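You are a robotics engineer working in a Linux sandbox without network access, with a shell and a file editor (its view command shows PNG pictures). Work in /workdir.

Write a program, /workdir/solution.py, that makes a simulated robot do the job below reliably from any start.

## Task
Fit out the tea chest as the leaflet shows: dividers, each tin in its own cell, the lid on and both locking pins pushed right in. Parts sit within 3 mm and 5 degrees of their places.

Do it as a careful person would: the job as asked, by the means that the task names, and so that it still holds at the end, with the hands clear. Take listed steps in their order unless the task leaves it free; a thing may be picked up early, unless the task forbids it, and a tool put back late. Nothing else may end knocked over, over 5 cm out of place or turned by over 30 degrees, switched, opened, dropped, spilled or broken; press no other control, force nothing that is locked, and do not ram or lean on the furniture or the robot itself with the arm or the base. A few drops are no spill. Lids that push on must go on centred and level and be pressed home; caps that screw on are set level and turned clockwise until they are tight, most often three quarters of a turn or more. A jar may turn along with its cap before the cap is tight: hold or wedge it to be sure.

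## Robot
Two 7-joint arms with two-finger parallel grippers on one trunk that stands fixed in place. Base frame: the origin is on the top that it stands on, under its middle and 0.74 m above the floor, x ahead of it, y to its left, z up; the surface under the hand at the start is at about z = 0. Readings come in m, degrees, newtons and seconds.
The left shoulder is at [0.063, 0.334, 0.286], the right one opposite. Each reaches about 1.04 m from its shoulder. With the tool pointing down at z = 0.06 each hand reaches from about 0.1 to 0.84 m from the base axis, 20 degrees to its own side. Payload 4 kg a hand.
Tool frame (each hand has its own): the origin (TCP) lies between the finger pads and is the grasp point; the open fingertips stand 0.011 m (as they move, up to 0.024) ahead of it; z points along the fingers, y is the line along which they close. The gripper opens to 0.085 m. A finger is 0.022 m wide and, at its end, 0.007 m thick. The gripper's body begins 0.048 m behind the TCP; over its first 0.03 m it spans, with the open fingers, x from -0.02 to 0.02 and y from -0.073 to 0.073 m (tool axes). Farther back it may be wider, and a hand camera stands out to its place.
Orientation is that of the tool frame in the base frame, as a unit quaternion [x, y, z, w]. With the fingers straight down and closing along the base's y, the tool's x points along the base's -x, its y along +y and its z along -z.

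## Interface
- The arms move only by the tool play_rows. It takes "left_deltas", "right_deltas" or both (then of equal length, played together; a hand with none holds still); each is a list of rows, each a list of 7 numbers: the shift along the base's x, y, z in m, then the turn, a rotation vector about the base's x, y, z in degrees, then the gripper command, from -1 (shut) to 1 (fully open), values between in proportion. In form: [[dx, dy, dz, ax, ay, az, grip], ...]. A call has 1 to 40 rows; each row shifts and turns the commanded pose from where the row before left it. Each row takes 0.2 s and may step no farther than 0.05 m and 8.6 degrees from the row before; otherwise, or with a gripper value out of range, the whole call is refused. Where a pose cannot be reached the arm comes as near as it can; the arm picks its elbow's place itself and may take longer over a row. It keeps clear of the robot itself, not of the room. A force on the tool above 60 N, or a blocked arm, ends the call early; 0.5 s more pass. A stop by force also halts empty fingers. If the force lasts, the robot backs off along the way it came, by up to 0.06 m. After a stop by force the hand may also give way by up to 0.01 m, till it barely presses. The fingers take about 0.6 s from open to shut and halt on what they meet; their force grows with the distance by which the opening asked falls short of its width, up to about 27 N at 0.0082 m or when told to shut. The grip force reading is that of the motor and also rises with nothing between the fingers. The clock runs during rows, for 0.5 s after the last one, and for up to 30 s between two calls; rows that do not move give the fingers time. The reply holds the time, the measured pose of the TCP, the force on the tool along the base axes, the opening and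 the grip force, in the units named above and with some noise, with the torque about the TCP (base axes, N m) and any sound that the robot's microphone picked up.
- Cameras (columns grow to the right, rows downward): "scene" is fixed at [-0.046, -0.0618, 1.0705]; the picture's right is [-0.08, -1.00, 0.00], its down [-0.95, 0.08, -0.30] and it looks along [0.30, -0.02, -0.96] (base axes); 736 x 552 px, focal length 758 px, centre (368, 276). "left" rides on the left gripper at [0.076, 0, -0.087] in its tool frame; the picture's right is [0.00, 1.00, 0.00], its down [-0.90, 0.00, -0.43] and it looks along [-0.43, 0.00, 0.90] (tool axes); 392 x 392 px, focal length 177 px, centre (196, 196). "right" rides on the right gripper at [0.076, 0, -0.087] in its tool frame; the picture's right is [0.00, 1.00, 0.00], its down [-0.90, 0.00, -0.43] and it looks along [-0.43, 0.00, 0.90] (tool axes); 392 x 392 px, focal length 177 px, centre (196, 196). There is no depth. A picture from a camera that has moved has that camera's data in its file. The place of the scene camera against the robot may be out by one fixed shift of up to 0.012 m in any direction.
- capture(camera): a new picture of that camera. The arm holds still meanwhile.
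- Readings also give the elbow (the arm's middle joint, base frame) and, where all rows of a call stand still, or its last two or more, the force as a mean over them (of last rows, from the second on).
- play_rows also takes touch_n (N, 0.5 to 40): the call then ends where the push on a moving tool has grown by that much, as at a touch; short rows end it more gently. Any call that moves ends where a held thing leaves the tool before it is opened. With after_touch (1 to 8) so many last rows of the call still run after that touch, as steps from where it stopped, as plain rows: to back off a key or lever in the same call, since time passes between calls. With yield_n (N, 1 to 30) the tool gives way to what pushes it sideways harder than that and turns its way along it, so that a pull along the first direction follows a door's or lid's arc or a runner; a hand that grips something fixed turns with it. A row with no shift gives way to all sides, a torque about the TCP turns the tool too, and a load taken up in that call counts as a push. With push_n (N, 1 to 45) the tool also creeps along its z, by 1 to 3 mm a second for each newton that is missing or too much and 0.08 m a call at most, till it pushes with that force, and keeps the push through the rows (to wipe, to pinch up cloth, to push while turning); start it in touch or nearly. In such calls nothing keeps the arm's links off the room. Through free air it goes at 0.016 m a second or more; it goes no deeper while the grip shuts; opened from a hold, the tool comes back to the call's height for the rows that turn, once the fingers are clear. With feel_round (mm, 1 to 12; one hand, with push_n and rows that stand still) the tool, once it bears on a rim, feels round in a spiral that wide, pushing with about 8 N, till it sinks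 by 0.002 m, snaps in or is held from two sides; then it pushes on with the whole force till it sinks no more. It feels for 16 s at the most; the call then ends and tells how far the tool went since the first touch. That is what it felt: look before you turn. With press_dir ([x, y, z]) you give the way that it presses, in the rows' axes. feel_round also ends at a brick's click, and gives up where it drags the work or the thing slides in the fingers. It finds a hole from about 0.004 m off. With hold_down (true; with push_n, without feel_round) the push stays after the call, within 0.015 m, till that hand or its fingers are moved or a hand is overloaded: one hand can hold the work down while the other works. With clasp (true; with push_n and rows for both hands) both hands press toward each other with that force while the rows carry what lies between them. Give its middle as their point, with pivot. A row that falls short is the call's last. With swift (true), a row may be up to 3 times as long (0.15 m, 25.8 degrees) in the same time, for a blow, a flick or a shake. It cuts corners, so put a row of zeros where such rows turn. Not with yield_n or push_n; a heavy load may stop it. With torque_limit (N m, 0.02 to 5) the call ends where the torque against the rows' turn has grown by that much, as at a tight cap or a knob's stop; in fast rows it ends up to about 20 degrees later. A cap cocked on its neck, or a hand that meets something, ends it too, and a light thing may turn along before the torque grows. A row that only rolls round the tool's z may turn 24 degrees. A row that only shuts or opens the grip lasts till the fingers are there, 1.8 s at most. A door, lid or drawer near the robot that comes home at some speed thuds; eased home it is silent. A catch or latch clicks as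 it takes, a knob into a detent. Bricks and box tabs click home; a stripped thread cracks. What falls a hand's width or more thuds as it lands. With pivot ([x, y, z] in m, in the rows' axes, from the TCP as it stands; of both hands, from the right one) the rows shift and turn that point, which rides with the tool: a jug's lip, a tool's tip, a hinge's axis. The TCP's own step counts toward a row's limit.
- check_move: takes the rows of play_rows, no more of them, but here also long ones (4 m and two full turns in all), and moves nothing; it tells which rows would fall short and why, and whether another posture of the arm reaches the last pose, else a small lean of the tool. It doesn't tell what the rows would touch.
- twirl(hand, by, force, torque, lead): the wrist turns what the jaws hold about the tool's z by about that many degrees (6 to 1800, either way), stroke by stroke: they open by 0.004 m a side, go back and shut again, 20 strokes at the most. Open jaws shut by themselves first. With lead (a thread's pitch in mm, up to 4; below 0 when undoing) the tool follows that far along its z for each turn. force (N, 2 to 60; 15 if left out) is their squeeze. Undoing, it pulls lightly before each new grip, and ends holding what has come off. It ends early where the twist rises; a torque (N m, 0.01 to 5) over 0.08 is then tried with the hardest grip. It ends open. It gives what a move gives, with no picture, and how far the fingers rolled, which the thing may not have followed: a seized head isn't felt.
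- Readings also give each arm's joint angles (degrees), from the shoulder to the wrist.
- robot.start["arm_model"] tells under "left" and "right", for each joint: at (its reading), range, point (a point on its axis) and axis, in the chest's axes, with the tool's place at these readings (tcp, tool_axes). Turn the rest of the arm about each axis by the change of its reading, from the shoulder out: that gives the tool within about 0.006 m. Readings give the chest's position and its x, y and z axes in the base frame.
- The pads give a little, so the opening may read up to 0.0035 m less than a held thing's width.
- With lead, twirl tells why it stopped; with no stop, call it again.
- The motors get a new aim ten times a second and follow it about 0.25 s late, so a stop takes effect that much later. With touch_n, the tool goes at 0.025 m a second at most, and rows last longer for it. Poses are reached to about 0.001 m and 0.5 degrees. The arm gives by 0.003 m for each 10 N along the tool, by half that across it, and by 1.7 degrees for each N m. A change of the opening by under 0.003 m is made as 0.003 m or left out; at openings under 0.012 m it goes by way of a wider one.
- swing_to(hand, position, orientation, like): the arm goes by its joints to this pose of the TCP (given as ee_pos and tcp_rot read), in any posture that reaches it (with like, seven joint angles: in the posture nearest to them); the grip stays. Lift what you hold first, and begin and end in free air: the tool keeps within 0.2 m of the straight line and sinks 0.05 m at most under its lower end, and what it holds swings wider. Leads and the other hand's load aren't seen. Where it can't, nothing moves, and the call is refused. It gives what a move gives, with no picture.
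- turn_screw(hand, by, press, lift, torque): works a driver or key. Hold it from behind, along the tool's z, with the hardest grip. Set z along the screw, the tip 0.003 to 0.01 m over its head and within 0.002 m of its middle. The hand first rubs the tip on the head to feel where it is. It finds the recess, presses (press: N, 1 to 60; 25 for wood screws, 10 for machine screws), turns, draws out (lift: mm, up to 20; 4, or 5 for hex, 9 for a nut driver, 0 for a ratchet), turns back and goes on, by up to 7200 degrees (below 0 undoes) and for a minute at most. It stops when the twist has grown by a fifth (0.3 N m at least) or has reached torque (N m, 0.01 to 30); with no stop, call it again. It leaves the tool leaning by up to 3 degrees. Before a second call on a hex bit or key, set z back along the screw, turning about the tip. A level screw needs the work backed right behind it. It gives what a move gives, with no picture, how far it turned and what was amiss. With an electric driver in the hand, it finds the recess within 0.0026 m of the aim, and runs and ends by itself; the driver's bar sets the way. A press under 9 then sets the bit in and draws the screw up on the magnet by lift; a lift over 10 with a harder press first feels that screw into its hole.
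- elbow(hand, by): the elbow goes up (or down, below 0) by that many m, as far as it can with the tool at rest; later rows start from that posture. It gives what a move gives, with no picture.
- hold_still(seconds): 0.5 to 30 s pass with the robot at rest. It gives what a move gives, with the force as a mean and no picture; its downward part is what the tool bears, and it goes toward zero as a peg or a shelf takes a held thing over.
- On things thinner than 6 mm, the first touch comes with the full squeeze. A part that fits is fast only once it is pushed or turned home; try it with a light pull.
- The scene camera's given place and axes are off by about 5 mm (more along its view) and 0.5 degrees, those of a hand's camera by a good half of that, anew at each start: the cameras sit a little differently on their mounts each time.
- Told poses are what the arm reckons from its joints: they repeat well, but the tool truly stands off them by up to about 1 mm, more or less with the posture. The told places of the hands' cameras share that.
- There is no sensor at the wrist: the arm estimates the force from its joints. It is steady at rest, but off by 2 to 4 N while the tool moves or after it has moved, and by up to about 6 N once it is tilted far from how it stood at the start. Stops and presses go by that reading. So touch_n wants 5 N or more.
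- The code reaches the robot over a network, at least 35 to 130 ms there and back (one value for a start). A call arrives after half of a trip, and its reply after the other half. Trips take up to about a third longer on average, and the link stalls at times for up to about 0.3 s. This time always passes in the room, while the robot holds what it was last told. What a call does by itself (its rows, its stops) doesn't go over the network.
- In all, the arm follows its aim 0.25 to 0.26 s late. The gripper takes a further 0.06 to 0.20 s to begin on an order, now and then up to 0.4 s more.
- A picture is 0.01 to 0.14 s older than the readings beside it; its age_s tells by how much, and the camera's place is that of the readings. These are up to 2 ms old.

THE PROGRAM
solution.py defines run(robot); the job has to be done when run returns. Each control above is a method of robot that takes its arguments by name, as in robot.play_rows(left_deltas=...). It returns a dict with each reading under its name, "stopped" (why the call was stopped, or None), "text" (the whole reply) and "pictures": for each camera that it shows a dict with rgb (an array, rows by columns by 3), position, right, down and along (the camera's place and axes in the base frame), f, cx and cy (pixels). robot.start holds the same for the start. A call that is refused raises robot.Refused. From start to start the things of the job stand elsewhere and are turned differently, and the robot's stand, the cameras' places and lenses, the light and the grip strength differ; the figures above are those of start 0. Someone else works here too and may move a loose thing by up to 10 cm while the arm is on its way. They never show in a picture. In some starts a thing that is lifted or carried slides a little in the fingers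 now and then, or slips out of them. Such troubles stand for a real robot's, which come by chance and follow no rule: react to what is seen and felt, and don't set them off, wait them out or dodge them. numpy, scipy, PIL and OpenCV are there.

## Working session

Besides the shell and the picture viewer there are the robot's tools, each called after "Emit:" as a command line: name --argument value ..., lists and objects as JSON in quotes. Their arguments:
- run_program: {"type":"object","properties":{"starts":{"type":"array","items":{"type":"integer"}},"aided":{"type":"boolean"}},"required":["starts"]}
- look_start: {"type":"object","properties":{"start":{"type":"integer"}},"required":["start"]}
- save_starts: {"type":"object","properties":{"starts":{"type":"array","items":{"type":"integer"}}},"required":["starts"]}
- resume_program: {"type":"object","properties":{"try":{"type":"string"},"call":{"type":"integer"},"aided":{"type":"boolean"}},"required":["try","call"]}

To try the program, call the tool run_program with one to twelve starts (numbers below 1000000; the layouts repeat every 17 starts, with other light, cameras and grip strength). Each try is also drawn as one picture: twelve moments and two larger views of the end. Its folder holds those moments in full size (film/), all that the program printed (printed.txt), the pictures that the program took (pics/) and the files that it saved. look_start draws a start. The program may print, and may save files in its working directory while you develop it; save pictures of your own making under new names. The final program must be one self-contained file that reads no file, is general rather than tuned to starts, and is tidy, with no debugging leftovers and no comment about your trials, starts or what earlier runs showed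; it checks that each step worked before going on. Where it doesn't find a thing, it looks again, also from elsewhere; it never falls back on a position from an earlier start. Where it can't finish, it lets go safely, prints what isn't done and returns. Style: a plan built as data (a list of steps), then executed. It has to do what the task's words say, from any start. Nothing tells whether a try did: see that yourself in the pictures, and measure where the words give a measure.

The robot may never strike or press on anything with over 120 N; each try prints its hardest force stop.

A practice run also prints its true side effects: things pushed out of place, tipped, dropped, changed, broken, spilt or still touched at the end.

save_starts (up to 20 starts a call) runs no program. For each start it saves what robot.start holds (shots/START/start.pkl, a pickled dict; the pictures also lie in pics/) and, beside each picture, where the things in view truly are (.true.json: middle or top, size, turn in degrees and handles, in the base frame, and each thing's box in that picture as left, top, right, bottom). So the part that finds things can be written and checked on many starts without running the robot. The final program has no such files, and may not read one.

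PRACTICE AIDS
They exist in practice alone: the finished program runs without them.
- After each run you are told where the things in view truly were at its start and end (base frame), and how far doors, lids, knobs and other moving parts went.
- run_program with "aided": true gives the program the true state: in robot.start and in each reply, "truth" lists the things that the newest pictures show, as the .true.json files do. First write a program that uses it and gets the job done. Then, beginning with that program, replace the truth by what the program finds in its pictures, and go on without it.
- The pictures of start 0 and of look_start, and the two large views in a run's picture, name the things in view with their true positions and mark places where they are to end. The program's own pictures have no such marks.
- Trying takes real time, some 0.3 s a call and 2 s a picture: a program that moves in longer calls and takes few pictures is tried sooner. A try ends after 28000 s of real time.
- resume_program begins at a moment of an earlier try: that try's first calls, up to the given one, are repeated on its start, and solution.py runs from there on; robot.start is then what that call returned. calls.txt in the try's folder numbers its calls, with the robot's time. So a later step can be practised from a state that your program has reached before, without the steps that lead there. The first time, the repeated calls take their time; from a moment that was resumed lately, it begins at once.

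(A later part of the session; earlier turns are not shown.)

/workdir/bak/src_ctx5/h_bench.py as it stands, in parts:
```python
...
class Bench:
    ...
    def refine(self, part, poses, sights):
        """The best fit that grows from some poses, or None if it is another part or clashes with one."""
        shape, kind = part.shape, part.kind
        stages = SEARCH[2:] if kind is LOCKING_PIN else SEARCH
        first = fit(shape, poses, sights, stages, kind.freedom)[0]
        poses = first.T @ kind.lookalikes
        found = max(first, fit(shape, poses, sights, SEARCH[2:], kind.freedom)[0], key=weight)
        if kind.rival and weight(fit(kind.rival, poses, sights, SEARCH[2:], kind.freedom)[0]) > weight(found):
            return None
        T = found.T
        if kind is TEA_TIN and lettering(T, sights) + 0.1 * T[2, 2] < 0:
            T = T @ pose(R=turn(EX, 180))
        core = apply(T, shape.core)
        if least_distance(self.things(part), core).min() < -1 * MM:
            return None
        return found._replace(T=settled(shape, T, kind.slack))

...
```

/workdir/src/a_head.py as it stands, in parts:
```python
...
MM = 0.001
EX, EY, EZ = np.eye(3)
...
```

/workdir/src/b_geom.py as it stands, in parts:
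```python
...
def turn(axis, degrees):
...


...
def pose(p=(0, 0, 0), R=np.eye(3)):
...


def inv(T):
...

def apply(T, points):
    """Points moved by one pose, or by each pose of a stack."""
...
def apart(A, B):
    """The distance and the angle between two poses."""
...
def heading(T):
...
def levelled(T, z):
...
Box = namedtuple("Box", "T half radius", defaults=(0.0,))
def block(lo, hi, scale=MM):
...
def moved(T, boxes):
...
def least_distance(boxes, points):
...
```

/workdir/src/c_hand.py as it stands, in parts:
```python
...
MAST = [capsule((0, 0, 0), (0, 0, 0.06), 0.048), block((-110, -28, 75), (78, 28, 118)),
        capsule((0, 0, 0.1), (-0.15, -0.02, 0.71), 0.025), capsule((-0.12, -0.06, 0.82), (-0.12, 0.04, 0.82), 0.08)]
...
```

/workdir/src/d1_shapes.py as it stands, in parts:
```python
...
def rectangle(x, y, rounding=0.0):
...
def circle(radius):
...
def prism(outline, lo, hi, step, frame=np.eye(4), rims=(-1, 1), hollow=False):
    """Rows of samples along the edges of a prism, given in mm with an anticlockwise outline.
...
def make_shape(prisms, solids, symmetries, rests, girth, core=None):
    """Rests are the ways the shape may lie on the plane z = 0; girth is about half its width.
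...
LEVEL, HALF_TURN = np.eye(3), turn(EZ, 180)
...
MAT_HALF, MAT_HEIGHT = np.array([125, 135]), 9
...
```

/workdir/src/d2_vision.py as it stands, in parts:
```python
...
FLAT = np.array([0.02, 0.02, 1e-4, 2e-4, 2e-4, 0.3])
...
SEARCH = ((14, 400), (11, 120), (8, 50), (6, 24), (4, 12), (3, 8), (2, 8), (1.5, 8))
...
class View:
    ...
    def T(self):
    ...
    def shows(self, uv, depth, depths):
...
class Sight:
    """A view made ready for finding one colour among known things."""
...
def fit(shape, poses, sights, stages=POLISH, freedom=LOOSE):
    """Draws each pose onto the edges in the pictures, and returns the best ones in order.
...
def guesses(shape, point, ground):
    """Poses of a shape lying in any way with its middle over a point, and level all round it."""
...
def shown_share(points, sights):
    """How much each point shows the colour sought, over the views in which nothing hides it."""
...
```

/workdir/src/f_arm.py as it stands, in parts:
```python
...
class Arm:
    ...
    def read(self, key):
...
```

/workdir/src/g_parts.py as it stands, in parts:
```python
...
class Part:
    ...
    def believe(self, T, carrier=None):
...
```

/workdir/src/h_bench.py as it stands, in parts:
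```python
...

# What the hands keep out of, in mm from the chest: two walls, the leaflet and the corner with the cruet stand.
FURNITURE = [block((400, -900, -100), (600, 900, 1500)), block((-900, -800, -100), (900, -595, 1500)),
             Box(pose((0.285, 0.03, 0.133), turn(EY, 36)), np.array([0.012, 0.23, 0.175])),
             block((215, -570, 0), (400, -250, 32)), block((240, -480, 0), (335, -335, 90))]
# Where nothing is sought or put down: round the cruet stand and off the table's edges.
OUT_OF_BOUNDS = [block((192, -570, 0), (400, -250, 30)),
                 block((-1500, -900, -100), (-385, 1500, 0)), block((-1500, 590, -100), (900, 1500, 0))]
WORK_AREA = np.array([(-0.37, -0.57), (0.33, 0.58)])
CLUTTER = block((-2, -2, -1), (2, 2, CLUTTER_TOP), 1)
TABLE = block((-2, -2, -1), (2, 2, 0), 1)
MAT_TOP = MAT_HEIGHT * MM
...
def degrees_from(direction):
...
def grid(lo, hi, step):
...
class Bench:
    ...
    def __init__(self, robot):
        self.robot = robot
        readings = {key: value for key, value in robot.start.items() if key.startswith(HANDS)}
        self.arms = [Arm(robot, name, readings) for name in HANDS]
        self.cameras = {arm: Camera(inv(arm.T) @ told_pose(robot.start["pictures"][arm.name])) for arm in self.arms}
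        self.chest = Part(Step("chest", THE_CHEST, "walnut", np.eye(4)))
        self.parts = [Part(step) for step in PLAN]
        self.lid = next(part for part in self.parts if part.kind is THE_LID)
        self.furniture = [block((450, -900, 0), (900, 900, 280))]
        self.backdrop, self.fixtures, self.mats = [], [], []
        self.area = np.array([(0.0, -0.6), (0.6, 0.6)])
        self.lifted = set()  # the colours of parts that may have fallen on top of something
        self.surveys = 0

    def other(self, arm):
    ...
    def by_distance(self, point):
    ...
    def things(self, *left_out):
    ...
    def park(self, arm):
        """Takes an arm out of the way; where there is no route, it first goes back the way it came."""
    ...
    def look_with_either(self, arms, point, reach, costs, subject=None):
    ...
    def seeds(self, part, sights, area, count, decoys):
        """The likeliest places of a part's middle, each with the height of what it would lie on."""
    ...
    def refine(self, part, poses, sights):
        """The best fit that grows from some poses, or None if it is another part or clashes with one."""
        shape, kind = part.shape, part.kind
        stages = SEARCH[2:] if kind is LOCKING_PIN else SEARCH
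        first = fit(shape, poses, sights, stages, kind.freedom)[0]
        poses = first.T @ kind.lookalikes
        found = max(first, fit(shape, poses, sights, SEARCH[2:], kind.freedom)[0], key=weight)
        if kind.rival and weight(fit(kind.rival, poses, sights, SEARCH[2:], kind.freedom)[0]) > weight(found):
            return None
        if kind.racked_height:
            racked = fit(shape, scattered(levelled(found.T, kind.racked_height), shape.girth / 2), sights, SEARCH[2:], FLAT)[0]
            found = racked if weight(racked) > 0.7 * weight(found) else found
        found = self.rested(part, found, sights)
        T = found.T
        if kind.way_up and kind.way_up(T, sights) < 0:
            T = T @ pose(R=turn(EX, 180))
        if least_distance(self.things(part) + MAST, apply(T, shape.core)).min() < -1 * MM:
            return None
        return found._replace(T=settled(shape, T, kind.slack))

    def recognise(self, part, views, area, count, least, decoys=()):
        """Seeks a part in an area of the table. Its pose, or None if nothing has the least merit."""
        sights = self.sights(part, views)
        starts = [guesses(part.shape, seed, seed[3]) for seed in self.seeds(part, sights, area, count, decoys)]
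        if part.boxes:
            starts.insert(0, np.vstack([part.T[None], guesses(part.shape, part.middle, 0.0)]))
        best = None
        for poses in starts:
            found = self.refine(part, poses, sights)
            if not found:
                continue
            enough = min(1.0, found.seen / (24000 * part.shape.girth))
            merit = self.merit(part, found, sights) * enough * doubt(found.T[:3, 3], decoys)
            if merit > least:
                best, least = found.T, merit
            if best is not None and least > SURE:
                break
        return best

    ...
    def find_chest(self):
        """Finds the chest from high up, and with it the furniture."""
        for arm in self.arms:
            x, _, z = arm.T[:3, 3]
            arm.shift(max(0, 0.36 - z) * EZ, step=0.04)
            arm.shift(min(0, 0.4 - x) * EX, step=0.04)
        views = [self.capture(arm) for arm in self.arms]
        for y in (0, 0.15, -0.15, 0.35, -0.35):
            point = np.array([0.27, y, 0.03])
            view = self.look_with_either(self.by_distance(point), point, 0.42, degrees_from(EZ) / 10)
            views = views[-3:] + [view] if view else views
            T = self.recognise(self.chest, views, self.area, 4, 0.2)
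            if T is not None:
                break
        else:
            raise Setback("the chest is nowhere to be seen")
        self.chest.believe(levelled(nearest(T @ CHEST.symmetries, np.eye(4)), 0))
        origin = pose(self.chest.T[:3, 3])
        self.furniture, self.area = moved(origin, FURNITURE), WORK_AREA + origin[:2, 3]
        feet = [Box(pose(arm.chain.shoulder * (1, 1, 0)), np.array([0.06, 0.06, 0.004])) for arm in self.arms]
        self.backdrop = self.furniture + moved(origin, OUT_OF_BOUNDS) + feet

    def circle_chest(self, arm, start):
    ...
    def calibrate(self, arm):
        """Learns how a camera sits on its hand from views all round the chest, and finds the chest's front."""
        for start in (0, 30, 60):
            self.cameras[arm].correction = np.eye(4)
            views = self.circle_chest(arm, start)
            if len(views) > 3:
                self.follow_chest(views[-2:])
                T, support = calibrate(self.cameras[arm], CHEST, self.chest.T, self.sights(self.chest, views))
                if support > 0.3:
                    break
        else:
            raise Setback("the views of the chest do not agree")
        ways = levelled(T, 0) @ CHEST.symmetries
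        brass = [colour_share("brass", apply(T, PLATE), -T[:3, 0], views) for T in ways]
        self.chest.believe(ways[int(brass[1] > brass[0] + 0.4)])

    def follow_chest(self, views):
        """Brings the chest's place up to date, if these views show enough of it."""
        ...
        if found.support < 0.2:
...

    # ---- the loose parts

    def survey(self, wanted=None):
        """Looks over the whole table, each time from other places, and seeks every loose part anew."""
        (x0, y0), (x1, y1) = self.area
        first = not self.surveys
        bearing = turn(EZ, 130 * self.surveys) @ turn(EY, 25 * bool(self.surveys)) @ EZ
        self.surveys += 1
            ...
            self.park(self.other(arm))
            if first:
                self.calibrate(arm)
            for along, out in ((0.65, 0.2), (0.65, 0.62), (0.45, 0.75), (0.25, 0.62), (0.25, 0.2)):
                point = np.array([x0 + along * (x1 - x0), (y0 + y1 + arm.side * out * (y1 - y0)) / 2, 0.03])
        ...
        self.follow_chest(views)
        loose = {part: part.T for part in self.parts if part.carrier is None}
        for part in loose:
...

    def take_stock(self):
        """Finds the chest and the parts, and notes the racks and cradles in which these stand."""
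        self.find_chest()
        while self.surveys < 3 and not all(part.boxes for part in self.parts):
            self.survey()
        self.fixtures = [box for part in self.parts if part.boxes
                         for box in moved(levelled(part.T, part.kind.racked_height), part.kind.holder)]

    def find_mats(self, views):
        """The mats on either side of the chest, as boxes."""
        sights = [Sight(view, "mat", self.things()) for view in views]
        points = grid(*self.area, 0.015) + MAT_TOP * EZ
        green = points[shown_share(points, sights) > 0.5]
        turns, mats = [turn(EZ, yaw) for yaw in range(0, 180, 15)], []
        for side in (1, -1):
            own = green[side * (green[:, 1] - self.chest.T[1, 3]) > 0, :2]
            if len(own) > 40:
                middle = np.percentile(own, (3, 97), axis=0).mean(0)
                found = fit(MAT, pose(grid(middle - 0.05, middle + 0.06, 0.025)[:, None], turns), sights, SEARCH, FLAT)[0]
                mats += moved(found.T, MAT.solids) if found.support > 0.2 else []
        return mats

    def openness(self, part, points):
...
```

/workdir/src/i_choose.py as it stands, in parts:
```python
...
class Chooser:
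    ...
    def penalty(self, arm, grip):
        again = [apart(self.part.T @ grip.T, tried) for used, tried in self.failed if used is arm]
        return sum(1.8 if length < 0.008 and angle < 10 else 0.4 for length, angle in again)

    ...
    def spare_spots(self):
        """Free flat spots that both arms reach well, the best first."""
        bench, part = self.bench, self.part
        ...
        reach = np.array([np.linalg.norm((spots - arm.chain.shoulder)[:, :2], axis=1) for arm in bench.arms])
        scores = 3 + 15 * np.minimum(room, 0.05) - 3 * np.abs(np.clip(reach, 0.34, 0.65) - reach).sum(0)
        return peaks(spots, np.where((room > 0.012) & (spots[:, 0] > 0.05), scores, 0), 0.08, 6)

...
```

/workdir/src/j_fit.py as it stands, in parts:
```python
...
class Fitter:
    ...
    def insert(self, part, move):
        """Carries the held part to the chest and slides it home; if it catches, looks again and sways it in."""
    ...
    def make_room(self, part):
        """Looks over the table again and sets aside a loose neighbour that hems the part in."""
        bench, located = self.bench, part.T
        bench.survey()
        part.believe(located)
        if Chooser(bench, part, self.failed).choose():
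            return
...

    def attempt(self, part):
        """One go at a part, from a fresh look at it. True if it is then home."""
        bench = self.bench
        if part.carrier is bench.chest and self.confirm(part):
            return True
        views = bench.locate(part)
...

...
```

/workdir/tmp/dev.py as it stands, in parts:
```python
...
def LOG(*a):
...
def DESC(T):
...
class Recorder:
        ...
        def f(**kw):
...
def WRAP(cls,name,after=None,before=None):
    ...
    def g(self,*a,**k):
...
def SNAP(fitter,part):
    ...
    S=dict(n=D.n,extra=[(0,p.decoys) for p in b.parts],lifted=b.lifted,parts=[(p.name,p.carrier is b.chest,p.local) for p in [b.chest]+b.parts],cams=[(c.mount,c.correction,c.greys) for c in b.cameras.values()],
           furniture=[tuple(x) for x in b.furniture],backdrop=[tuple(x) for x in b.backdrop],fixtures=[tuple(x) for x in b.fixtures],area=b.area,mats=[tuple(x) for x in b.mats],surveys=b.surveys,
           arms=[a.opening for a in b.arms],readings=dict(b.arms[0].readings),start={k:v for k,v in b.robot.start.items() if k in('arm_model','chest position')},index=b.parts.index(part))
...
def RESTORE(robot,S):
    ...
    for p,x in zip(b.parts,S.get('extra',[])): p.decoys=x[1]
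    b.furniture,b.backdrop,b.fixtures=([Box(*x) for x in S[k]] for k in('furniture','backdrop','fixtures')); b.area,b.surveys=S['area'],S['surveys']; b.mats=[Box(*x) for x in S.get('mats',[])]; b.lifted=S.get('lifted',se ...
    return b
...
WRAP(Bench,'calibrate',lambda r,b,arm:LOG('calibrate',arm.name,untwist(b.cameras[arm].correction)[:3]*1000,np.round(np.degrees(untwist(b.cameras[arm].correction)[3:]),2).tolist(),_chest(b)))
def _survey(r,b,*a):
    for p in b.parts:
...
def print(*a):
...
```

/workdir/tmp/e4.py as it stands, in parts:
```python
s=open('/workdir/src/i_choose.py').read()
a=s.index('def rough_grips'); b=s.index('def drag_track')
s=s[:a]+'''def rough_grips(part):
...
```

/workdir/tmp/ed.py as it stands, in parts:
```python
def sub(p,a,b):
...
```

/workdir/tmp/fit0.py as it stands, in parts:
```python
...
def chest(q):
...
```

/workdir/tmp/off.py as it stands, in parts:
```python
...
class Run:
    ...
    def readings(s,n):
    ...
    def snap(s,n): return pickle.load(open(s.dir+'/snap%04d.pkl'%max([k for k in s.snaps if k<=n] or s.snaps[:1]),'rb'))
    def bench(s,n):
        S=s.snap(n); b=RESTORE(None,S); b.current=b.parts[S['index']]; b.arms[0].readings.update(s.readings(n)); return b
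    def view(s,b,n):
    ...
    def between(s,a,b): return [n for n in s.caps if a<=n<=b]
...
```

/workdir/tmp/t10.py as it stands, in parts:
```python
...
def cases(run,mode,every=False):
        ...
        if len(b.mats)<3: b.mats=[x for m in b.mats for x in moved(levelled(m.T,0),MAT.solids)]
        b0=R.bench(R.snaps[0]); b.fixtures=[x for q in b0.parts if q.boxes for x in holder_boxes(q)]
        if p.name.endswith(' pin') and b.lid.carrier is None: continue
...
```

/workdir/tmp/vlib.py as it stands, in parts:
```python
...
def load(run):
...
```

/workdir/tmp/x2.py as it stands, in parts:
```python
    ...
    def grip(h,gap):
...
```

View /workdir/tmp/a.png

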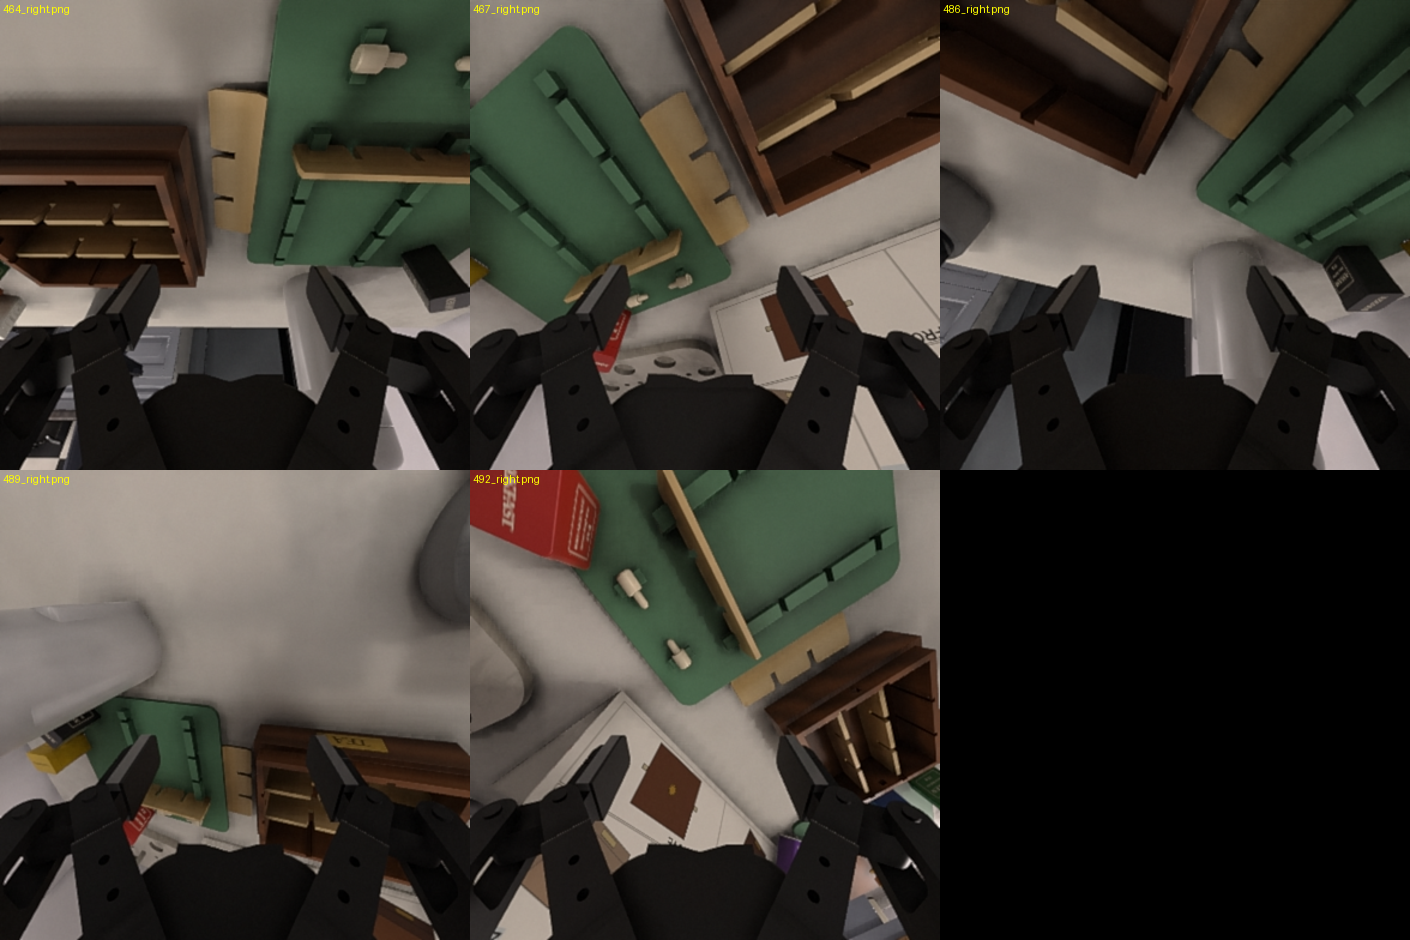

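```bash
cd /workdir; cat tmp/ed.py; cat tmp/vlib.py; cat tmp/mk.sh; python3 - <<'E'
import sys; sys.path.insert(0,'tmp')
from ed import sub
sub('d1_shapes','''MAT = make_shape([prism(rectangle(*MAT_HALF, 15), 0, MAT_HEIGHT, 8)],
                 [block((*(cut - MAT_HALF), -30), (*(MAT_HALF - cut), MAT_HEIGHT)) for cut in ((0, 11), (11, 0), (4, 4))],
                 [LEVEL], [LEVEL], 100, [block(0 * EX, EX)])
''','''

def make_board(half, rounding, height, holes=(), handle=()):
    """A board with round corners that lies on the table. A hole is (x, y, radius)."""
    prisms = [prism(rectangle(*half, rounding), 0, height, 8)]
    prisms += [prism(circle(radius) + (x, y), height - 2, height, 8, rims=[1], hollow=True) for x, y, radius in holes]
    cuts = rounding * np.array([(0, 0.55), (0.55, 0), (0.2, 0.2)])
    solids = [block((*(cut - half), -30), (*(half - cut), height)) for cut in cuts] + list(handle)
    return make_shape(prisms, solids, [LEVEL], [LEVEL], 100, [])


def make_leaflet():
    """A board that leans back over a thin foot. It is told by its brown picture of the chest from above."""
    face = pose(R=turn(EZ, -90) @ turn(EX, 60))
    solids = moved(face, [block((-210, 0, -4), (210, 304, 0))]) + [block((0, -210, -30), (193, 210, 3))]
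    return make_shape([prism(rectangle(40.5, 34.5) + (100.5, 50), 0, 0.1, 4, face)], solids, [LEVEL], [LEVEL], 100, [])


MAT = make_board((125, 135), 15, MAT_HEIGHT)
CRUET_STAND = make_board((75, 112), 35, 18, [*product((47, -47), (35.5, -35.5), [17]), (0, 89, 14.5), (0, -89, 14.5)],
                         [block((-7, -7, 0), (7, 7, 86))])
LEAFLET = make_leaflet()
''')
sub('d1_shapes',"MAT_HALF, MAT_HEIGHT = np.array([125, 135]), 9\n","MAT_HEIGHT = 9\n")
sub('b_geom','''    balls = []
    for box in boxes:
        half = box.half + box.radius
        grid''','''    balls = [np.zeros((0, 4))]
    for box in boxes:
        half = box.half + box.radius
        grid''')
E
cat > tmp/w1.py <<'E'
from off import *
runs=[os.path.basename(r) for r in sorted(glob.glob('/workdir/runs/01[4-8]_*')) if os.path.exists(r+'/snap0000.pkl') or glob.glob(r+'/snap*.pkl')]
runs.sort(key=lambda r:int(r.split('start')[1])%17)
for run in runs:
    if run.startswith('016'): continue
    R=Run(run); b=R.bench(R.snaps[0]); b.backdrop=[]; c=b.chest.T[:3,3]
    for p in b.parts: p.believe(None)
    V=[R.view(b,n) for n in R.between(6,R.snaps[0])][:26]; out=[]
    if os.environ.get('CAL'): V=V[:8]+V[13:21]
    t0=time.time()
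    for shape,col,lo,hi,step,yaws in ((LEAFLET,'walnut',(.17,-.12),(.215,.17),.02,(0,)),(CRUET_STAND,'white',(.24,-.48),(.35,-.29),.025,(-12,0,12))):
        S=[Sight(v,col,b.things()) for v in V]
        F=fit(shape,pose(grid(lo,hi,step)[:,None]+c,[turn(EZ,y) for y in yaws]),S,SEARCH,FLAT); f=F[0]
        o=[g.support for g in F if np.linalg.norm((g.T-f.T)[:3,3])>.01]
        out.append(f'{np.round((f.T[:2,3]-c[:2])*1000,1)} y{heading(f.T):.1f} s{f.support:.2f}/{max(o+[0]):.2f} n{f.seen:.0f}')
    print(int(run.split('start')[1])%17,run,*out,'%.1fs'%(time.time()-t0),flush=True)
E
cd tmp; python3 w1.py
```

```text
def sub(p,a,b):
    p='/workdir/'+p; s=open(p).read(); assert s.count(a)==1,(p,a[:60],s.count(a)); open(p,'w').write(s.replace(a,b))
import sys,pickle,time,glob
sys.path.insert(0,'/workdir/tmp')
for _f in sorted(glob.glob('/workdir/src/*.py')): exec(compile(open(_f).read(),_f,'exec'))
from mont import mont
np.set_printoptions(precision=2,suppress=True,linewidth=200)
RUNS=['004_start0']+[f'005_start{i}' for i in (1,2,4,6,8,10,13,16)]
COLS=[capsule((.06,s*.33,0),(.06,s*.33,.29),.05) for s in (1,-1)]
def load(run):
    L=pickle.load(open(f'/workdir/runs/{run}/log.pkl','rb')); cams={h:Camera(np.eye(4)) for h in HANDS}; rd={}; V=[]
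    for n,k,r in L:
        rd.update({a:b for a,b in r.items() if a.startswith(HANDS)})
        if n=='capture' and k['camera']!='scene':
            h=k['camera']; v=View(r['pictures'][h],cams[h],pose(rd[h+'_ee_pos'],Rotation.from_quat(rd[h+'_tcp_rot']).as_matrix()),rd[h+'_finger_gap'],MAST+COLS)
            v.tag=r['tag'] or ('',); v.hand=h; v.truth=r.get('truth',[]); v.raw=r['pictures'][h]['rgb']; V.append(v)
    return V,cams
def draw(v,items,sc=1,col=(0,255,255),depths=None):
    im=cv2.resize(np.clip(v.rgb**.8*170,0,255).astype(np.uint8),None,fx=sc,fy=sc,interpolation=cv2.INTER_CUBIC)
    if depths is not None: im[cv2.Canny(cv2.resize((depths<.16).astype(np.uint8)*255,None,fx=sc,fy=sc),50,100)>0]=(255,0,255)
    for shape,T in items:
        e=shape.edges; eye=apply(inv(T),v.T[:3,3]); f=np.einsum('mi,mki->mk',eye-e.points,e.faces)>0; ok=(f[:,0]!=f[:,1])|(f[:,0]&~e.smooth)
        if len(shape.solids)>1: ok&=~hidden(e.points,eye,shape.solids)
        a,z=v.project(apply(T,e.points-e.tangents*e.lengths[:,None]*.3)); b,_=v.project(apply(T,e.points+e.tangents*e.lengths[:,None]*.3)); ok&=z>.02
        for p,q in zip(a[ok],b[ok]): cv2.line(im,tuple((((p+.5)*sc-.5)*16).astype(int).tolist()),tuple((((q+.5)*sc-.5)*16).astype(int).tolist()),col,1,cv2.LINE_AA,4)
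    return im
def desc(T): return f'{T[:3,3]*1000} y{heading(T):.1f} t{np.degrees(np.arccos(np.clip(T[2,2],-1,1))):.1f}'
#!/bin/bash
# mk.sh final | mk.sh dev [snapshot count]
cd /workdir
if [ "$1" = final ]; then cat src/*.py > solution.py
else cat src/*.py tmp/dev.py > solution.py; if [ -n "$2" ]; then echo "RESUME='/workdir/$2'; COUNT=${3:-99}" >> solution.py; else echo "RESUME=None" >> solution.py; fi; fi
python3 -c "exec(compile(open('solution.py').read(),'solution.py','exec'))" && wc -l solution.pyTraceback (most recent call last):
  File "<stdin>", line 3, in <module>
  File "/workdir/tmp/ed.py", line 2, in sub
    p='/workdir/'+p; s=open(p).read(); assert s.count(a)==1,(p,a[:60],s.count(a)); open(p,'w').write(s.replace(a,b))
                       ~~~~^^^
FileNotFoundError: [Errno 2] No such file or directory: '/workdir/d1_shapes'
Traceback (most recent call last):
  File "/workdir/tmp/w1.py", line 11, in <module>
    for shape,col,lo,hi,step,yaws in ((LEAFLET,'walnut',(.17,-.12),(.215,.17),.02,(0,)),(CRUET_STAND,'white',(.24,-.48),(.35,-.29),.025,(-12,0,12))):
                                       ^^^^^^^
NameError: name 'LEAFLET' is not defined
```

```bash
cd /workdir; cat > tmp/ed.py <<'E'
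import glob
def sub(p,a,b):
    p='/workdir/'+p if '/' in p else glob.glob(f'/workdir/src/{p}*.py')[0]; s=open(p).read(); assert s.count(a)==1,(p,a[:60],s.count(a)); open(p,'w').write(s.replace(a,b))
E
python3 - <<'E'
import sys; sys.path.insert(0,'tmp')
from ed import sub
sub('d1_shapes','''MAT = make_shape([prism(rectangle(*MAT_HALF, 15), 0, MAT_HEIGHT, 8)],
                 [block((*(cut - MAT_HALF), -30), (*(MAT_HALF - cut), MAT_HEIGHT)) for cut in ((0, 11), (11, 0), (4, 4))],
                 [LEVEL], [LEVEL], 100, [block(0 * EX, EX)])
''','''

def make_board(half, rounding, height, holes=(), handle=()):
    """A board with round corners that lies on the table. A hole is (x, y, radius)."""
    prisms = [prism(rectangle(*half, rounding), 0, height, 8)]
    prisms += [prism(circle(radius) + (x, y), height - 2, height, 8, rims=[1], hollow=True) for x, y, radius in holes]
    cuts = rounding * np.array([(0, 0.55), (0.55, 0), (0.2, 0.2)])
    solids = [block((*(cut - half), -30), (*(half - cut), height)) for cut in cuts] + list(handle)
    return make_shape(prisms, solids, [LEVEL], [LEVEL], 100, [])


def make_leaflet():
    """A board that leans back over a thin foot. It is told by its brown picture of the chest from above."""
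    face = pose(R=turn(EZ, -90) @ turn(EX, 60))
    solids = moved(face, [block((-210, 0, -4), (210, 304, 0))]) + [block((0, -210, -30), (193, 210, 3))]
    return make_shape([prism(rectangle(40.5, 34.5) + (100.5, 50), 0, 0.1, 4, face)], solids, [LEVEL], [LEVEL], 100, [])


MAT = make_board((125, 135), 15, MAT_HEIGHT)
CRUET_STAND = make_board((75, 112), 35, 18, [*product((47, -47), (35.5, -35.5), [17]), (0, 89, 14.5), (0, -89, 14.5)],
                         [block((-7, -7, 0), (7, 7, 86))])
LEAFLET = make_leaflet()
''')
sub('d1_shapes',"MAT_HALF, MAT_HEIGHT = np.array([125, 135]), 9\n","MAT_HEIGHT = 9\n")
sub('b_geom','''    balls = []
    for box in boxes:
        half = box.half + box.radius
        grid''','''    balls = [np.zeros((0, 4))]
    for box in boxes:
        half = box.half + box.radius
        grid''')
E
cd tmp; python3 w1.py
```

```text
0 015_start0 [186.   31.4] y-0.0 s0.50/0.00 n2374 [ 297.3 -439.7] y-5.1 s0.28/0.00 n2997 3.0s
0 018_start51 [187.  31.] y-0.8 s0.51/0.00 n2576 [ 297.8 -440.1] y-4.9 s0.34/0.00 n3300 2.6s
1 014_start1 [184.9 -45.9] y2.4 s0.54/0.00 n1893 [ 284.4 -450.6] y-15.0 s0.28/0.11 n2787 2.6s
2 014_start2 [184.8  31.5] y-1.1 s0.54/0.00 n2315 [ 282.8 -364.2] y-6.4 s0.29/0.13 n4112 2.6s
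3 015_start3 [194.2 -23.8] y0.6 s0.53/0.00 n2219 [ 282.6 -385.1] y12.6 s0.29/0.14 n3771 2.6s
3 017_start20 [194.3 -23.9] y0.6 s0.52/0.00 n2461 [ 282.9 -384.3] y12.6 s0.26/0.12 n3973 2.6s
3 018_start54 [195.2 -24.1] y0.2 s0.52/0.00 n2140 [ 283.3 -385.2] y12.6 s0.28/0.12 n3600 2.4s
4 014_start4 [193.2 -37. ] y0.9 s0.48/0.00 n2016 [ 261.7 -453.5] y-5.0 s0.30/0.13 n3520 2.5s
5 015_start5 [181.9  -9.2] y-3.4 s0.52/0.00 n2510 [ 279.2 -379. ] y0.2 s0.27/0.00 n3895 2.8s
5 017_start22 [181.9  -9.2] y-3.1 s0.49/0.00 n2495 [ 280.  -378.6] y0.4 s0.27/0.00 n3837 2.9s
5 018_start39 [181.7  -8.6] y-3.1 s0.47/0.00 n2156 [ 279.1 -379. ] y0.3 s0.23/0.08 n3172 2.8s
6 017_start23 [196.2 109.8] y0.6 s0.53/0.00 n3400 [ 303.9 -376.9] y-9.4 s0.28/0.00 n3551 2.8s
7 014_start7 [178.8 -19.1] y-0.3 s0.48/0.00 n2205 [ 291.4 -411.2] y-9.1 s0.26/0.00 n3394 2.8s
7 015_start7 [178.3 -19. ] y-0.3 s0.49/0.00 n2218 [ 291.  -410.9] y-9.2 s0.26/0.00 n3410 2.7s
8 014_start8 [187.5  -0.4] y-0.4 s0.56/0.00 n2168 [ 292.6 -369.3] y-11.1 s0.25/0.00 n3473 2.8s
8 017_start25 [187.8   0.3] y-0.7 s0.47/0.00 n1886 [ 292.6 -369.4] y-11.1 s0.23/0.00 n3415 2.8s
8 018_start42 [187.5  -0.9] y-0.7 s0.54/0.00 n2086 [ 292.1 -370.5] y-11.3 s0.26/0.12 n3512 2.8s
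9 014_start9 [189.4  23.5] y-0.7 s0.55/0.00 n2123 [ 288.2 -386. ] y-3.0 s0.26/0.00 n3396 2.8s
9 015_start9 [189.4  23.3] y-0.8 s0.54/0.00 n2145 [ 287.9 -386.4] y-3.1 s0.26/0.00 n3386 2.8s
10 015_start10 [190.4 -12.9] y1.7 s0.49/0.00 n2290 [ 291.5 -396.1] y9.7 s0.28/0.14 n3435 2.8s
10 017_start27 [190.5 -11.8] y1.3 s0.44/0.00 n2056 [ 291.8 -395.7] y9.9 s0.28/0.13 n2917 2.9s
10 018_start44 [190.4 -12. ] y1.7 s0.54/0.00 n2361 [ 292.1 -395.2] y9.9 s0.32/0.13 n3632 3.0s
11 017_start28 [193.7 -69.7] y-1.3 s0.51/0.00 n1958 [ 247.3 -416.5] y3.2 s0.26/0.00 n3580 2.8s
11 018_start45 [194.6 -70.1] y-1.5 s0.54/0.00 n1797 [ 248.1 -416.5] y3.3 s0.29/0.00 n3123 2.8s
12 014_start12 [179.3  44.3] y-2.7 s0.52/0.00 n2756 [ 302.2 -361.7] y3.9 s0.31/0.13 n3905 2.8s
13 015_start13 [196.7  14.9] y1.9 s0.59/0.00 n1967 [ 264.7 -418.7] y13.9 s0.31/0.12 n3194 2.8s
14 014_start14 [187.6  10.7] y-1.2 s0.59/0.00 n2580 [ 298.5 -367.1] y7.4 s0.27/0.00 n3851 2.9s
14 015_start14 [187.2  10.5] y-1.1 s0.59/0.00 n2581 [ 298.5 -367.3] y7.5 s0.27/0.00 n3855 2.9s
15 017_start32 [188.1  16.9] y-1.1 s0.51/0.00 n2389 [ 288.7 -349.7] y-7.8 s0.26/0.00 n3956 2.8s
15 018_start49 [188.   17.1] y-1.2 s0.48/0.00 n2485 [ 288.9 -349.8] y-7.6 s0.26/0.00 n3945 2.9s
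16 017_start33 [193.3  -0. ] y1.0 s0.54/0.00 n2417 [ 281.7 -431.8] y6.6 s0.28/0.11 n3308 2.8s
16 018_start50 [193.6   0. ] y0.8 s0.52/0.00 n2517 [ 282.5 -431.9] y6.6 s0.29/0.11 n3362 2.9s
```

```bash
cd /workdir; python3 - <<'E'
import sys; sys.path.insert(0,'tmp')
from ed import sub
sub('h_','''# What the hands keep out of, in mm from the chest: two walls, the leaflet and the corner with the cruet stand.
FURNITURE = [block((400, -900, -100), (600, 900, 1500)), block((-900, -800, -100), (900, -595, 1500)),
             Box(pose((0.285, 0.03, 0.133), turn(EY, 36)), np.array([0.012, 0.23, 0.175])),
             block((215, -570, 0), (400, -250, 32)), block((240, -480, 0), (335, -335, 90))]
# Where nothing is sought or put down: round the cruet stand and off the table's edges.
OUT_OF_BOUNDS = [block((192, -570, 0), (400, -250, 30)),
                 block((-1500, -900, -100), (-385, 1500, 0)), block((-1500, 590, -100), (900, 1500, 0))]
WORK_AREA = np.array([(-0.37, -0.57), (0.33, 0.58)])
''','''# The room as seen from the chest, and the areas in which the two things at the back of the table are sought.
WALLS = [block((400, -900, -100), (600, 900, 1500)), block((-900, -800, -100), (900, -595, 1500))]
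OFF_THE_TABLE = [block((-1500, -900, -100), (-385, 1500, 0)), block((-1500, 590, -100), (900, 1500, 0))]
WORK_AREA = np.array([(-0.37, -0.57), (0.33, 0.58)])
LEAFLET_AREA = np.array([(0.165, -0.13), (0.22, 0.17)])
STAND_AREA = np.array([(0.22, -0.49), (0.35, -0.3)])
''')
sub('h_','''        self.backdrop, self.fixtures, self.mats = [], [], []
''','''        self.backdrop, self.bystanders, self.fixtures, self.mats = [], [], [], []
''')
sub('h_','''        """Finds the chest from high up, and with it the furniture."""''','''        """Finds the chest from high up, and with it the walls and the room that the leaflet may take."""''')
sub('h_','''        self.furniture, self.area = moved(origin, FURNITURE), WORK_AREA + origin[:2, 3]
        feet = [Box(pose(arm.chain.shoulder * (1, 1, 0)), np.array([0.06, 0.06, 0.004])) for arm in self.arms]
        self.backdrop = self.furniture + moved(origin, OUT_OF_BOUNDS) + feet
''','''        self.area = WORK_AREA + origin[:2, 3]
        self.furniture = moved(origin, WALLS)
        for y in LEAFLET_AREA[:, 1]:
            self.furniture += moved(origin @ pose((LEAFLET_AREA[0, 0], y, 0)), LEAFLET.solids)
''')
sub('h_','''        """Learns how a camera sits on its hand from views all round the chest, and finds the chest's front."""
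''','''        """Learns how a camera sits on its hand from views all round the chest, and finds the chest's front."""
        self.park(self.other(arm))
''')
sub('h_','''        self.chest.believe(ways[int(brass[1] > brass[0] + 0.4)])
''','''        self.chest.believe(ways[int(brass[1] > brass[0] + 0.4)])
        return views
''')
sub('h_','''    # ---- the loose parts

    def survey(self, wanted=None):
        """Looks over the whole table, each time from other places, and seeks every loose part anew."""
        (x0, y0), (x1, y1) = self.area
        first = not self.surveys
''','''    # ---- what stands about

    def find_level(self, shape, colour, area, yaws, views):
        """Seeks a large thing that stands flat on the table. Its boxes, or none."""
        poses = pose(grid(*area, 0.022)[:, None], [turn(EZ, yaw) for yaw in yaws])
        found = fit(shape, poses, [Sight(view, colour, self.things()) for view in views], SEARCH, FLAT)[0]
        return moved(found.T, shape.solids) if found.support > 0.18 else []

    def find_bystander(self, shape, colour, area, views):
        """Finds a thing at the back of the table, with more views from other sides until it shows."""
        area = area + self.chest.T[:2, 3]
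        middle = np.r_[area.mean(0), 0.03]
        for azimuth in (180, 130, 230):
            costs = degrees_from(turn(EZ, azimuth) @ turn(EY, 35) @ EZ) / 15
            views = views + [self.look_with_either(self.by_distance(middle), middle, 0.28, costs)]
            boxes = self.find_level(shape, colour, area, (-10, 0, 10), [view for view in views if view])
            if boxes:
                return boxes
        return []

    def find_furniture(self, views):
        """Finds the leaflet and the cruet stand, and with them all that is not to be searched."""
        origin = pose(self.chest.T[:3, 3])
        stand = self.find_bystander(CRUET_STAND, "white", STAND_AREA, views)
        leaflet = self.find_bystander(LEAFLET, "walnut", LEAFLET_AREA, views)
        if leaflet:
            self.furniture = moved(origin, WALLS) + leaflet[:1]
        feet = [Box(pose(arm.chain.shoulder * (1, 1, 0)), np.array([0.06, 0.06, 0.004])) for arm in self.arms]
        self.bystanders = leaflet[1:] + stand
        self.backdrop = self.furniture + self.bystanders + moved(origin, OFF_THE_TABLE) + feet

    def find_mats(self, views):
        """The mats on either side of the chest, as boxes."""
        points = grid(*self.area, 0.015) + MAT_TOP * EZ
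        green = points[shown_share(points, [Sight(view, "mat", self.things()) for view in views]) > 0.5]
        mats = []
        for side in (1, -1):
            own = green[side * (green[:, 1] - self.chest.T[1, 3]) > 0, :2]
            if len(own) > 40:
                middle = np.percentile(own, (3, 97), axis=0).mean(0)
                mats += self.find_level(MAT, "mat", (middle - 0.044, middle + 0.05), range(0, 180, 15), views)
        return mats

    # ---- the loose parts

    def survey(self, wanted=None, known=None):
        """Looks over the whole table, each time from other places, and seeks the loose parts anew."""
        (x0, y0), (x1, y1) = self.area
''')
sub('h_','''            if first:
                self.calibrate(arm)
''','')
sub('h_','''        loose = {part: part.T for part in self.parts if part.carrier is None}''','''        loose = {part: part.T for part in self.parts if part.carrier is None and part is not known}''')
sub('h_','''        self.find_chest()
        while''','''        self.find_chest()
        self.find_furniture([view for arm in self.arms for view in self.calibrate(arm)])
        while''')
sub('h_','''        self.fixtures = [box for part in self.parts if part.boxes
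                         for box in moved(levelled(part.T, part.kind.racked_height), part.kind.holder)]

    def find_mats(self, views):
        """The mats on either side of the chest, as boxes."""
        sights = [Sight(view, "mat", self.things()) for view in views]
        points = grid(*self.area, 0.015) + MAT_TOP * EZ
        green = points[shown_share(points, sights) > 0.5]
        turns, mats = [turn(EZ, yaw) for yaw in range(0, 180, 15)], []
        for side in (1, -1):
            own = green[side * (green[:, 1] - self.chest.T[1, 3]) > 0, :2]
            if len(own) > 40:
                middle = np.percentile(own, (3, 97), axis=0).mean(0)
                found = fit(MAT, pose(grid(middle - 0.05, middle + 0.06, 0.025)[:, None], turns), sights, SEARCH, FLAT)[0]
                mats += moved(found.T, MAT.solids) if found.support > 0.2 else []
        return mats
''','''        self.fixtures = self.bystanders + [box for part in self.parts if part.boxes for box in
                                           moved(levelled(part.T, part.kind.racked_height), part.kind.holder)]
''')
sub('h_','''        if least_distance(self.things(part) + MAST, apply(T, shape.core)).min() < -1 * MM:
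            return None''','''        core = apply(T, shape.core)
        room = least_distance(self.things(part) + MAST, core), least_distance(self.bystanders, core * (1, 1, 0))
        if np.min(room) < -1 * MM:
            return None''')
sub('h_','''        starts = [guesses(part.shape, seed, seed[3]) for seed in self.seeds(part, sights, area, count, decoys)]
        if part.boxes:
            starts.insert(0, np.vstack([part.T[None], guesses(part.shape, part.middle, 0.0)]))''','''        as_it_came = part.kind.holder and self.surveys == 1 and not self.fixtures
        shape = part.shape._replace(rests=part.shape.rests[:1]) if as_it_came else part.shape
        starts = [guesses(shape, seed, seed[3]) for seed in self.seeds(part, sights, area, count, decoys)]
        if part.boxes:
            starts.insert(0, np.vstack([part.T[None], guesses(shape, part.middle, 0.0)]))''')
sub('j_','''        bench, located = self.bench, part.T
        bench.survey()
        part.believe(located)
''','''        bench = self.bench
        bench.survey(known=part)
''')
sub('i_','''        again = [apart(self.part.T @ grip.T, tried) for used, tried in self.failed if used is arm]
        return sum(1.8 if length < 0.008 and angle < 10 else 0.4 for length, angle in again)''','''        """A cost that grows fast with the failures of a like grip, by either hand and either way round."""
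        either_way = self.part.T @ grip.T @ pose(R=[LEVEL, HALF_TURN])
        misses = [apart(either_way, tried) for _, tried in self.failed]
        alike = sum(length.min() < 0.008 and angle.min() < 14 for length, angle in misses)
        return 1.2 * alike ** 2 + 0.6 * sum(used is arm for used, _ in self.failed)''')
sub('i_','''        """Free flat spots that both arms reach well, the best first."""''','''        """Free flat spots near the chest that both arms reach well, the best first."""''')
sub('i_','''        scores = 3 + 15 * np.minimum(room, 0.05) - 3 * np.abs(np.clip(reach, 0.34, 0.65) - reach).sum(0)
''','''        scores = (4 + 15 * np.minimum(room, 0.05) - 3 * np.abs(np.clip(reach, 0.34, 0.65) - reach).sum(0)
                  - 2 * np.linalg.norm(spots - bench.chest.middle, axis=1))
''')
E
sed -n '/def find_chest/,/def circle_chest/p' src/h_bench.py
```

```text
    def find_chest(self):
        """Finds the chest from high up, and with it the walls and the room that the leaflet may take."""
        for arm in self.arms:
            x, _, z = arm.T[:3, 3]
            arm.shift(max(0, 0.36 - z) * EZ, step=0.04)
            arm.shift(min(0, 0.4 - x) * EX, step=0.04)
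        views = [self.capture(arm) for arm in self.arms]
        for y in (0, 0.15, -0.15, 0.35, -0.35):
            point = np.array([0.27, y, 0.03])
            view = self.look_with_either(self.by_distance(point), point, 0.42, degrees_from(EZ) / 10)
            views = views[-3:] + [view] if view else views
            T = self.recognise(self.chest, views, self.area, 4, 0.2)
            if T is not None:
                break
        else:
            raise Setback("the chest is nowhere to be seen")
        self.chest.believe(levelled(nearest(T @ CHEST.symmetries, np.eye(4)), 0))
        origin = pose(self.chest.T[:3, 3])
        self.area = WORK_AREA + origin[:2, 3]
        self.furniture = moved(origin, WALLS)
        for y in LEAFLET_AREA[:, 1]:
            self.furniture += moved(origin @ pose((LEAFLET_AREA[0, 0], y, 0)), LEAFLET.solids)

    def circle_chest(self, arm, start):
```

```bash
cd /workdir; python3 - <<'E'
import sys; sys.path.insert(0,'tmp')
from ed import sub
sub('h_',"as_it_came = part.kind.holder and self.surveys == 1 and not self.fixtures","as_it_came = part.kind.holder and not self.fixtures")
sub('tmp/dev.py',"area=b.area,mats=","bystanders=[tuple(x) for x in b.bystanders],area=b.area,mats=")
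sub('tmp/dev.py',"b.lifted=S.get('lifted',set())","b.lifted=S.get('lifted',set()); b.bystanders=[Box(*x) for x in S.get('bystanders',[])]")
sub('tmp/dev.py',"def _survey(r,b,*a):","WRAP(Bench,'find_bystander',lambda r,b,*a:LOG('bystander',r and DESC(inv(b.chest.T)@r[-1].T)))\ndef _survey(r,b,*a,**k):")
sub('tmp/off.py',"b.arms[0].readings.update(s.readings(n)); return b","b.arms[0].readings.update(s.readings(n)); 'bystanders' in S or s.furnish(b); return b\n    def furnish(s,b):\n        f=s.dir+'/furn.pkl'\n        if not os.path.exists(f):\n            a=RESTORE(None,s.snap(0)); a.backdrop=[]; V=[s.view(a,n) for n in s.between(6,s.snaps[0])][:26]; c=a.chest.T[:2,3]\n            pickle.dump([[tuple(x) for x in a.find_level(sh,col,ar+c,(-10,0,10),V)] for sh,col,ar in ((LEAFLET,'walnut',LEAFLET_AREA),(CRUET_STAND,'white',STAND_AREA))],open(f,'wb'))\n        L,St=[[Box(*x) for x in k] for k in pickle.load(open(f,'rb'))]\n        b.furniture=b.furniture[:2]+L[:1]; b.bystanders=L[1:]+St; b.backdrop=b.furniture+b.bystanders+b.backdrop[-4:]; b.fixtures=b.bystanders+b.fixtures")
sub('tmp/t10.py',"b.fixtures=[x for q in b0.parts","b.fixtures=b.bystanders+[x for q in b0.parts")
E
cat tmp/t5.py; cat tmp/t9.py
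```

```text
# redo surveys and locates offline with the present code
from off import *
import re
mode=sys.argv[1]
for run in sys.argv[2:]:
    R=Run(run); txt=open(R.dir+'/dev.txt').read(); t0=time.time()
    if mode=='survey':
      for n in map(int,re.findall(r'\[(\d+) [^\n]*\]   flat',txt)):
        b=R.bench(n); first=n<100; caps=[c for c in R.caps if c<=n]
        if first:
            k=[int(x) for x in re.findall(r'\[(\d+) [^\n]*\] calibrate',txt)]; caps=[c for c in caps if c>k[0]][:5]+[c for c in caps if c>k[1]][:5]
        else: caps=caps[-10:]
        V=[R.view(b,c) for c in caps]; loose=[p for p in b.parts if p.carrier is None]
        for p in loose: p.believe(None)
        o=[]
        for p in sorted(loose,key=lambda part:(part.colour in("white","ivory"),-part.shape.girth)):
            p.believe(b.recognise(p,V,b.area,14,.11)); T=[t for c in caps for t in R.truth(c,p.name)]
            if not p.boxes: o.append(p.name+' None'); continue
            if not T: o.append(p.name+' no truth'); continue
            c=p.T[:3,3]+(p.name=='lid')*.035*EZ; t=min(T,key=lambda t:np.linalg.norm(c-t['centre'])); d=(c-t['centre'])*1000
            if np.linalg.norm(d)>6: o.append(f'{p.name} {d}')
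        print(run[4:],n,'%.0fs'%(time.time()-t0),o,flush=True)
    else:
      for m in re.finditer(r'\[(\d+) [^\n]*\] locate \[(.*?)\] y(\S+) t(\S+) (\d) views',txt):
        n=int(m[1]); b=R.bench(n-1); p=b.current
        if mode not in p.name: continue
        p.believe(pose(np.array(m[2].split(),float)/1000,turn(EZ,float(m[3])))); V=[R.view(b,c) for c in [c for c in R.caps if c<=n][-int(m[5]):]]
        T=b.recognise(p,V,b.around(p),4,.15); G=R.truth(n,p.name)
        if T is None: print(run[4:],n,p.name,'None'); continue
        t=min(G,key=lambda t:np.linalg.norm(T[:3,3]-t['centre'])); d=(T[:3,3]-t['centre'])*1000; tl=np.degrees(np.arccos(min(1,T[2,2])))
        if np.linalg.norm(d)>2 or abs(tl-t['tilt'])>3 and mode!=' pin': print(run[4:],n,p.name,d,'t %.1f'%tl,t['tilt'])
# redo the choices made for dropped parts, offline
from off import *
import re
def mats(R,txt):
    n=int(re.findall(r'\[(\d+) [^\n]*\]   flat',txt)[0]); b=R.bench(n); caps=[c for c in R.caps if c<=n]
    k=[int(x) for x in re.findall(r'\[(\d+) [^\n]*\] calibrate',txt)]; caps=[c for c in caps if c>k[0]][:5]+[c for c in caps if c>k[1]][:5]
    return b.find_mats([R.view(b,c) for c in caps]),[x for p in b.parts if p.boxes for x in moved(p.T,p.kind.holder)]
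def show(m,b,p):
    if not m: return 'NONE'
    k='home' if m.home else 'HO' if m.onward else 'drag %s'%np.round((m.target-p.T)[:2,3]*1000) if not m.opening else 'aside'
    return f'{m.arm.name[0]} {k} c{m.cost:.1f} tilt{tilt(p.T@m.grip.T):.0f} w{m.grip.width*1000:.0f}/{m.opening*1000:.0f} tip{np.round(apply(m.grip.T,fingertip(m.grip.width)*EZ)*1000)}'
if __name__=='__main__':
  mode=sys.argv[1]
  for run in sys.argv[2:]:
    R=Run(run); txt=open(R.dir+'/dev.txt').read(); M,F=mats(R,txt); last=None
    for m in re.finditer(r'\[(\d+) [^\n]*\] locate \[(.*?)\] y(\S+) t(\S+) (\d) views',txt):
        n=int(m[1]); b=R.bench(n-1); p=b.current; c=np.array(m[2].split(),float)/1000
        if mode not in p.name or abs(c[2]-.029)<.002 and float(m[4])<1 or 'pin' in mode and abs(c[2]-.018)<.003: continue
        if last is not None and np.linalg.norm(c-last)<.006: continue
        last=c; b.mats,b.fixtures=M,F; b.lifted={p.colour}
        p.believe(pose(c,turn(EZ,float(m[3]))@turn(EX,float(m[4])))); V=[R.view(b,k) for k in [k for k in R.caps if k<=n][-int(m[5]):]]
        T=b.recognise(p,V,b.around(p),4,.15)
        if T is None: print(run[4:],n,'None'); continue
        p.believe(T)
        for a in b.arms: a.readings[a.name+'_joint angles']=a.parked
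        t0=time.time(); print(run[9:],n,np.round((T-b.chest.T)[:3,3]*1000),'y%.0f t%.0f'%(heading(T),np.degrees(np.arccos(T[2,2]))),show(Chooser(b,p).choose(),b,p),'%.0fs'%(time.time()-t0),flush=True)
```

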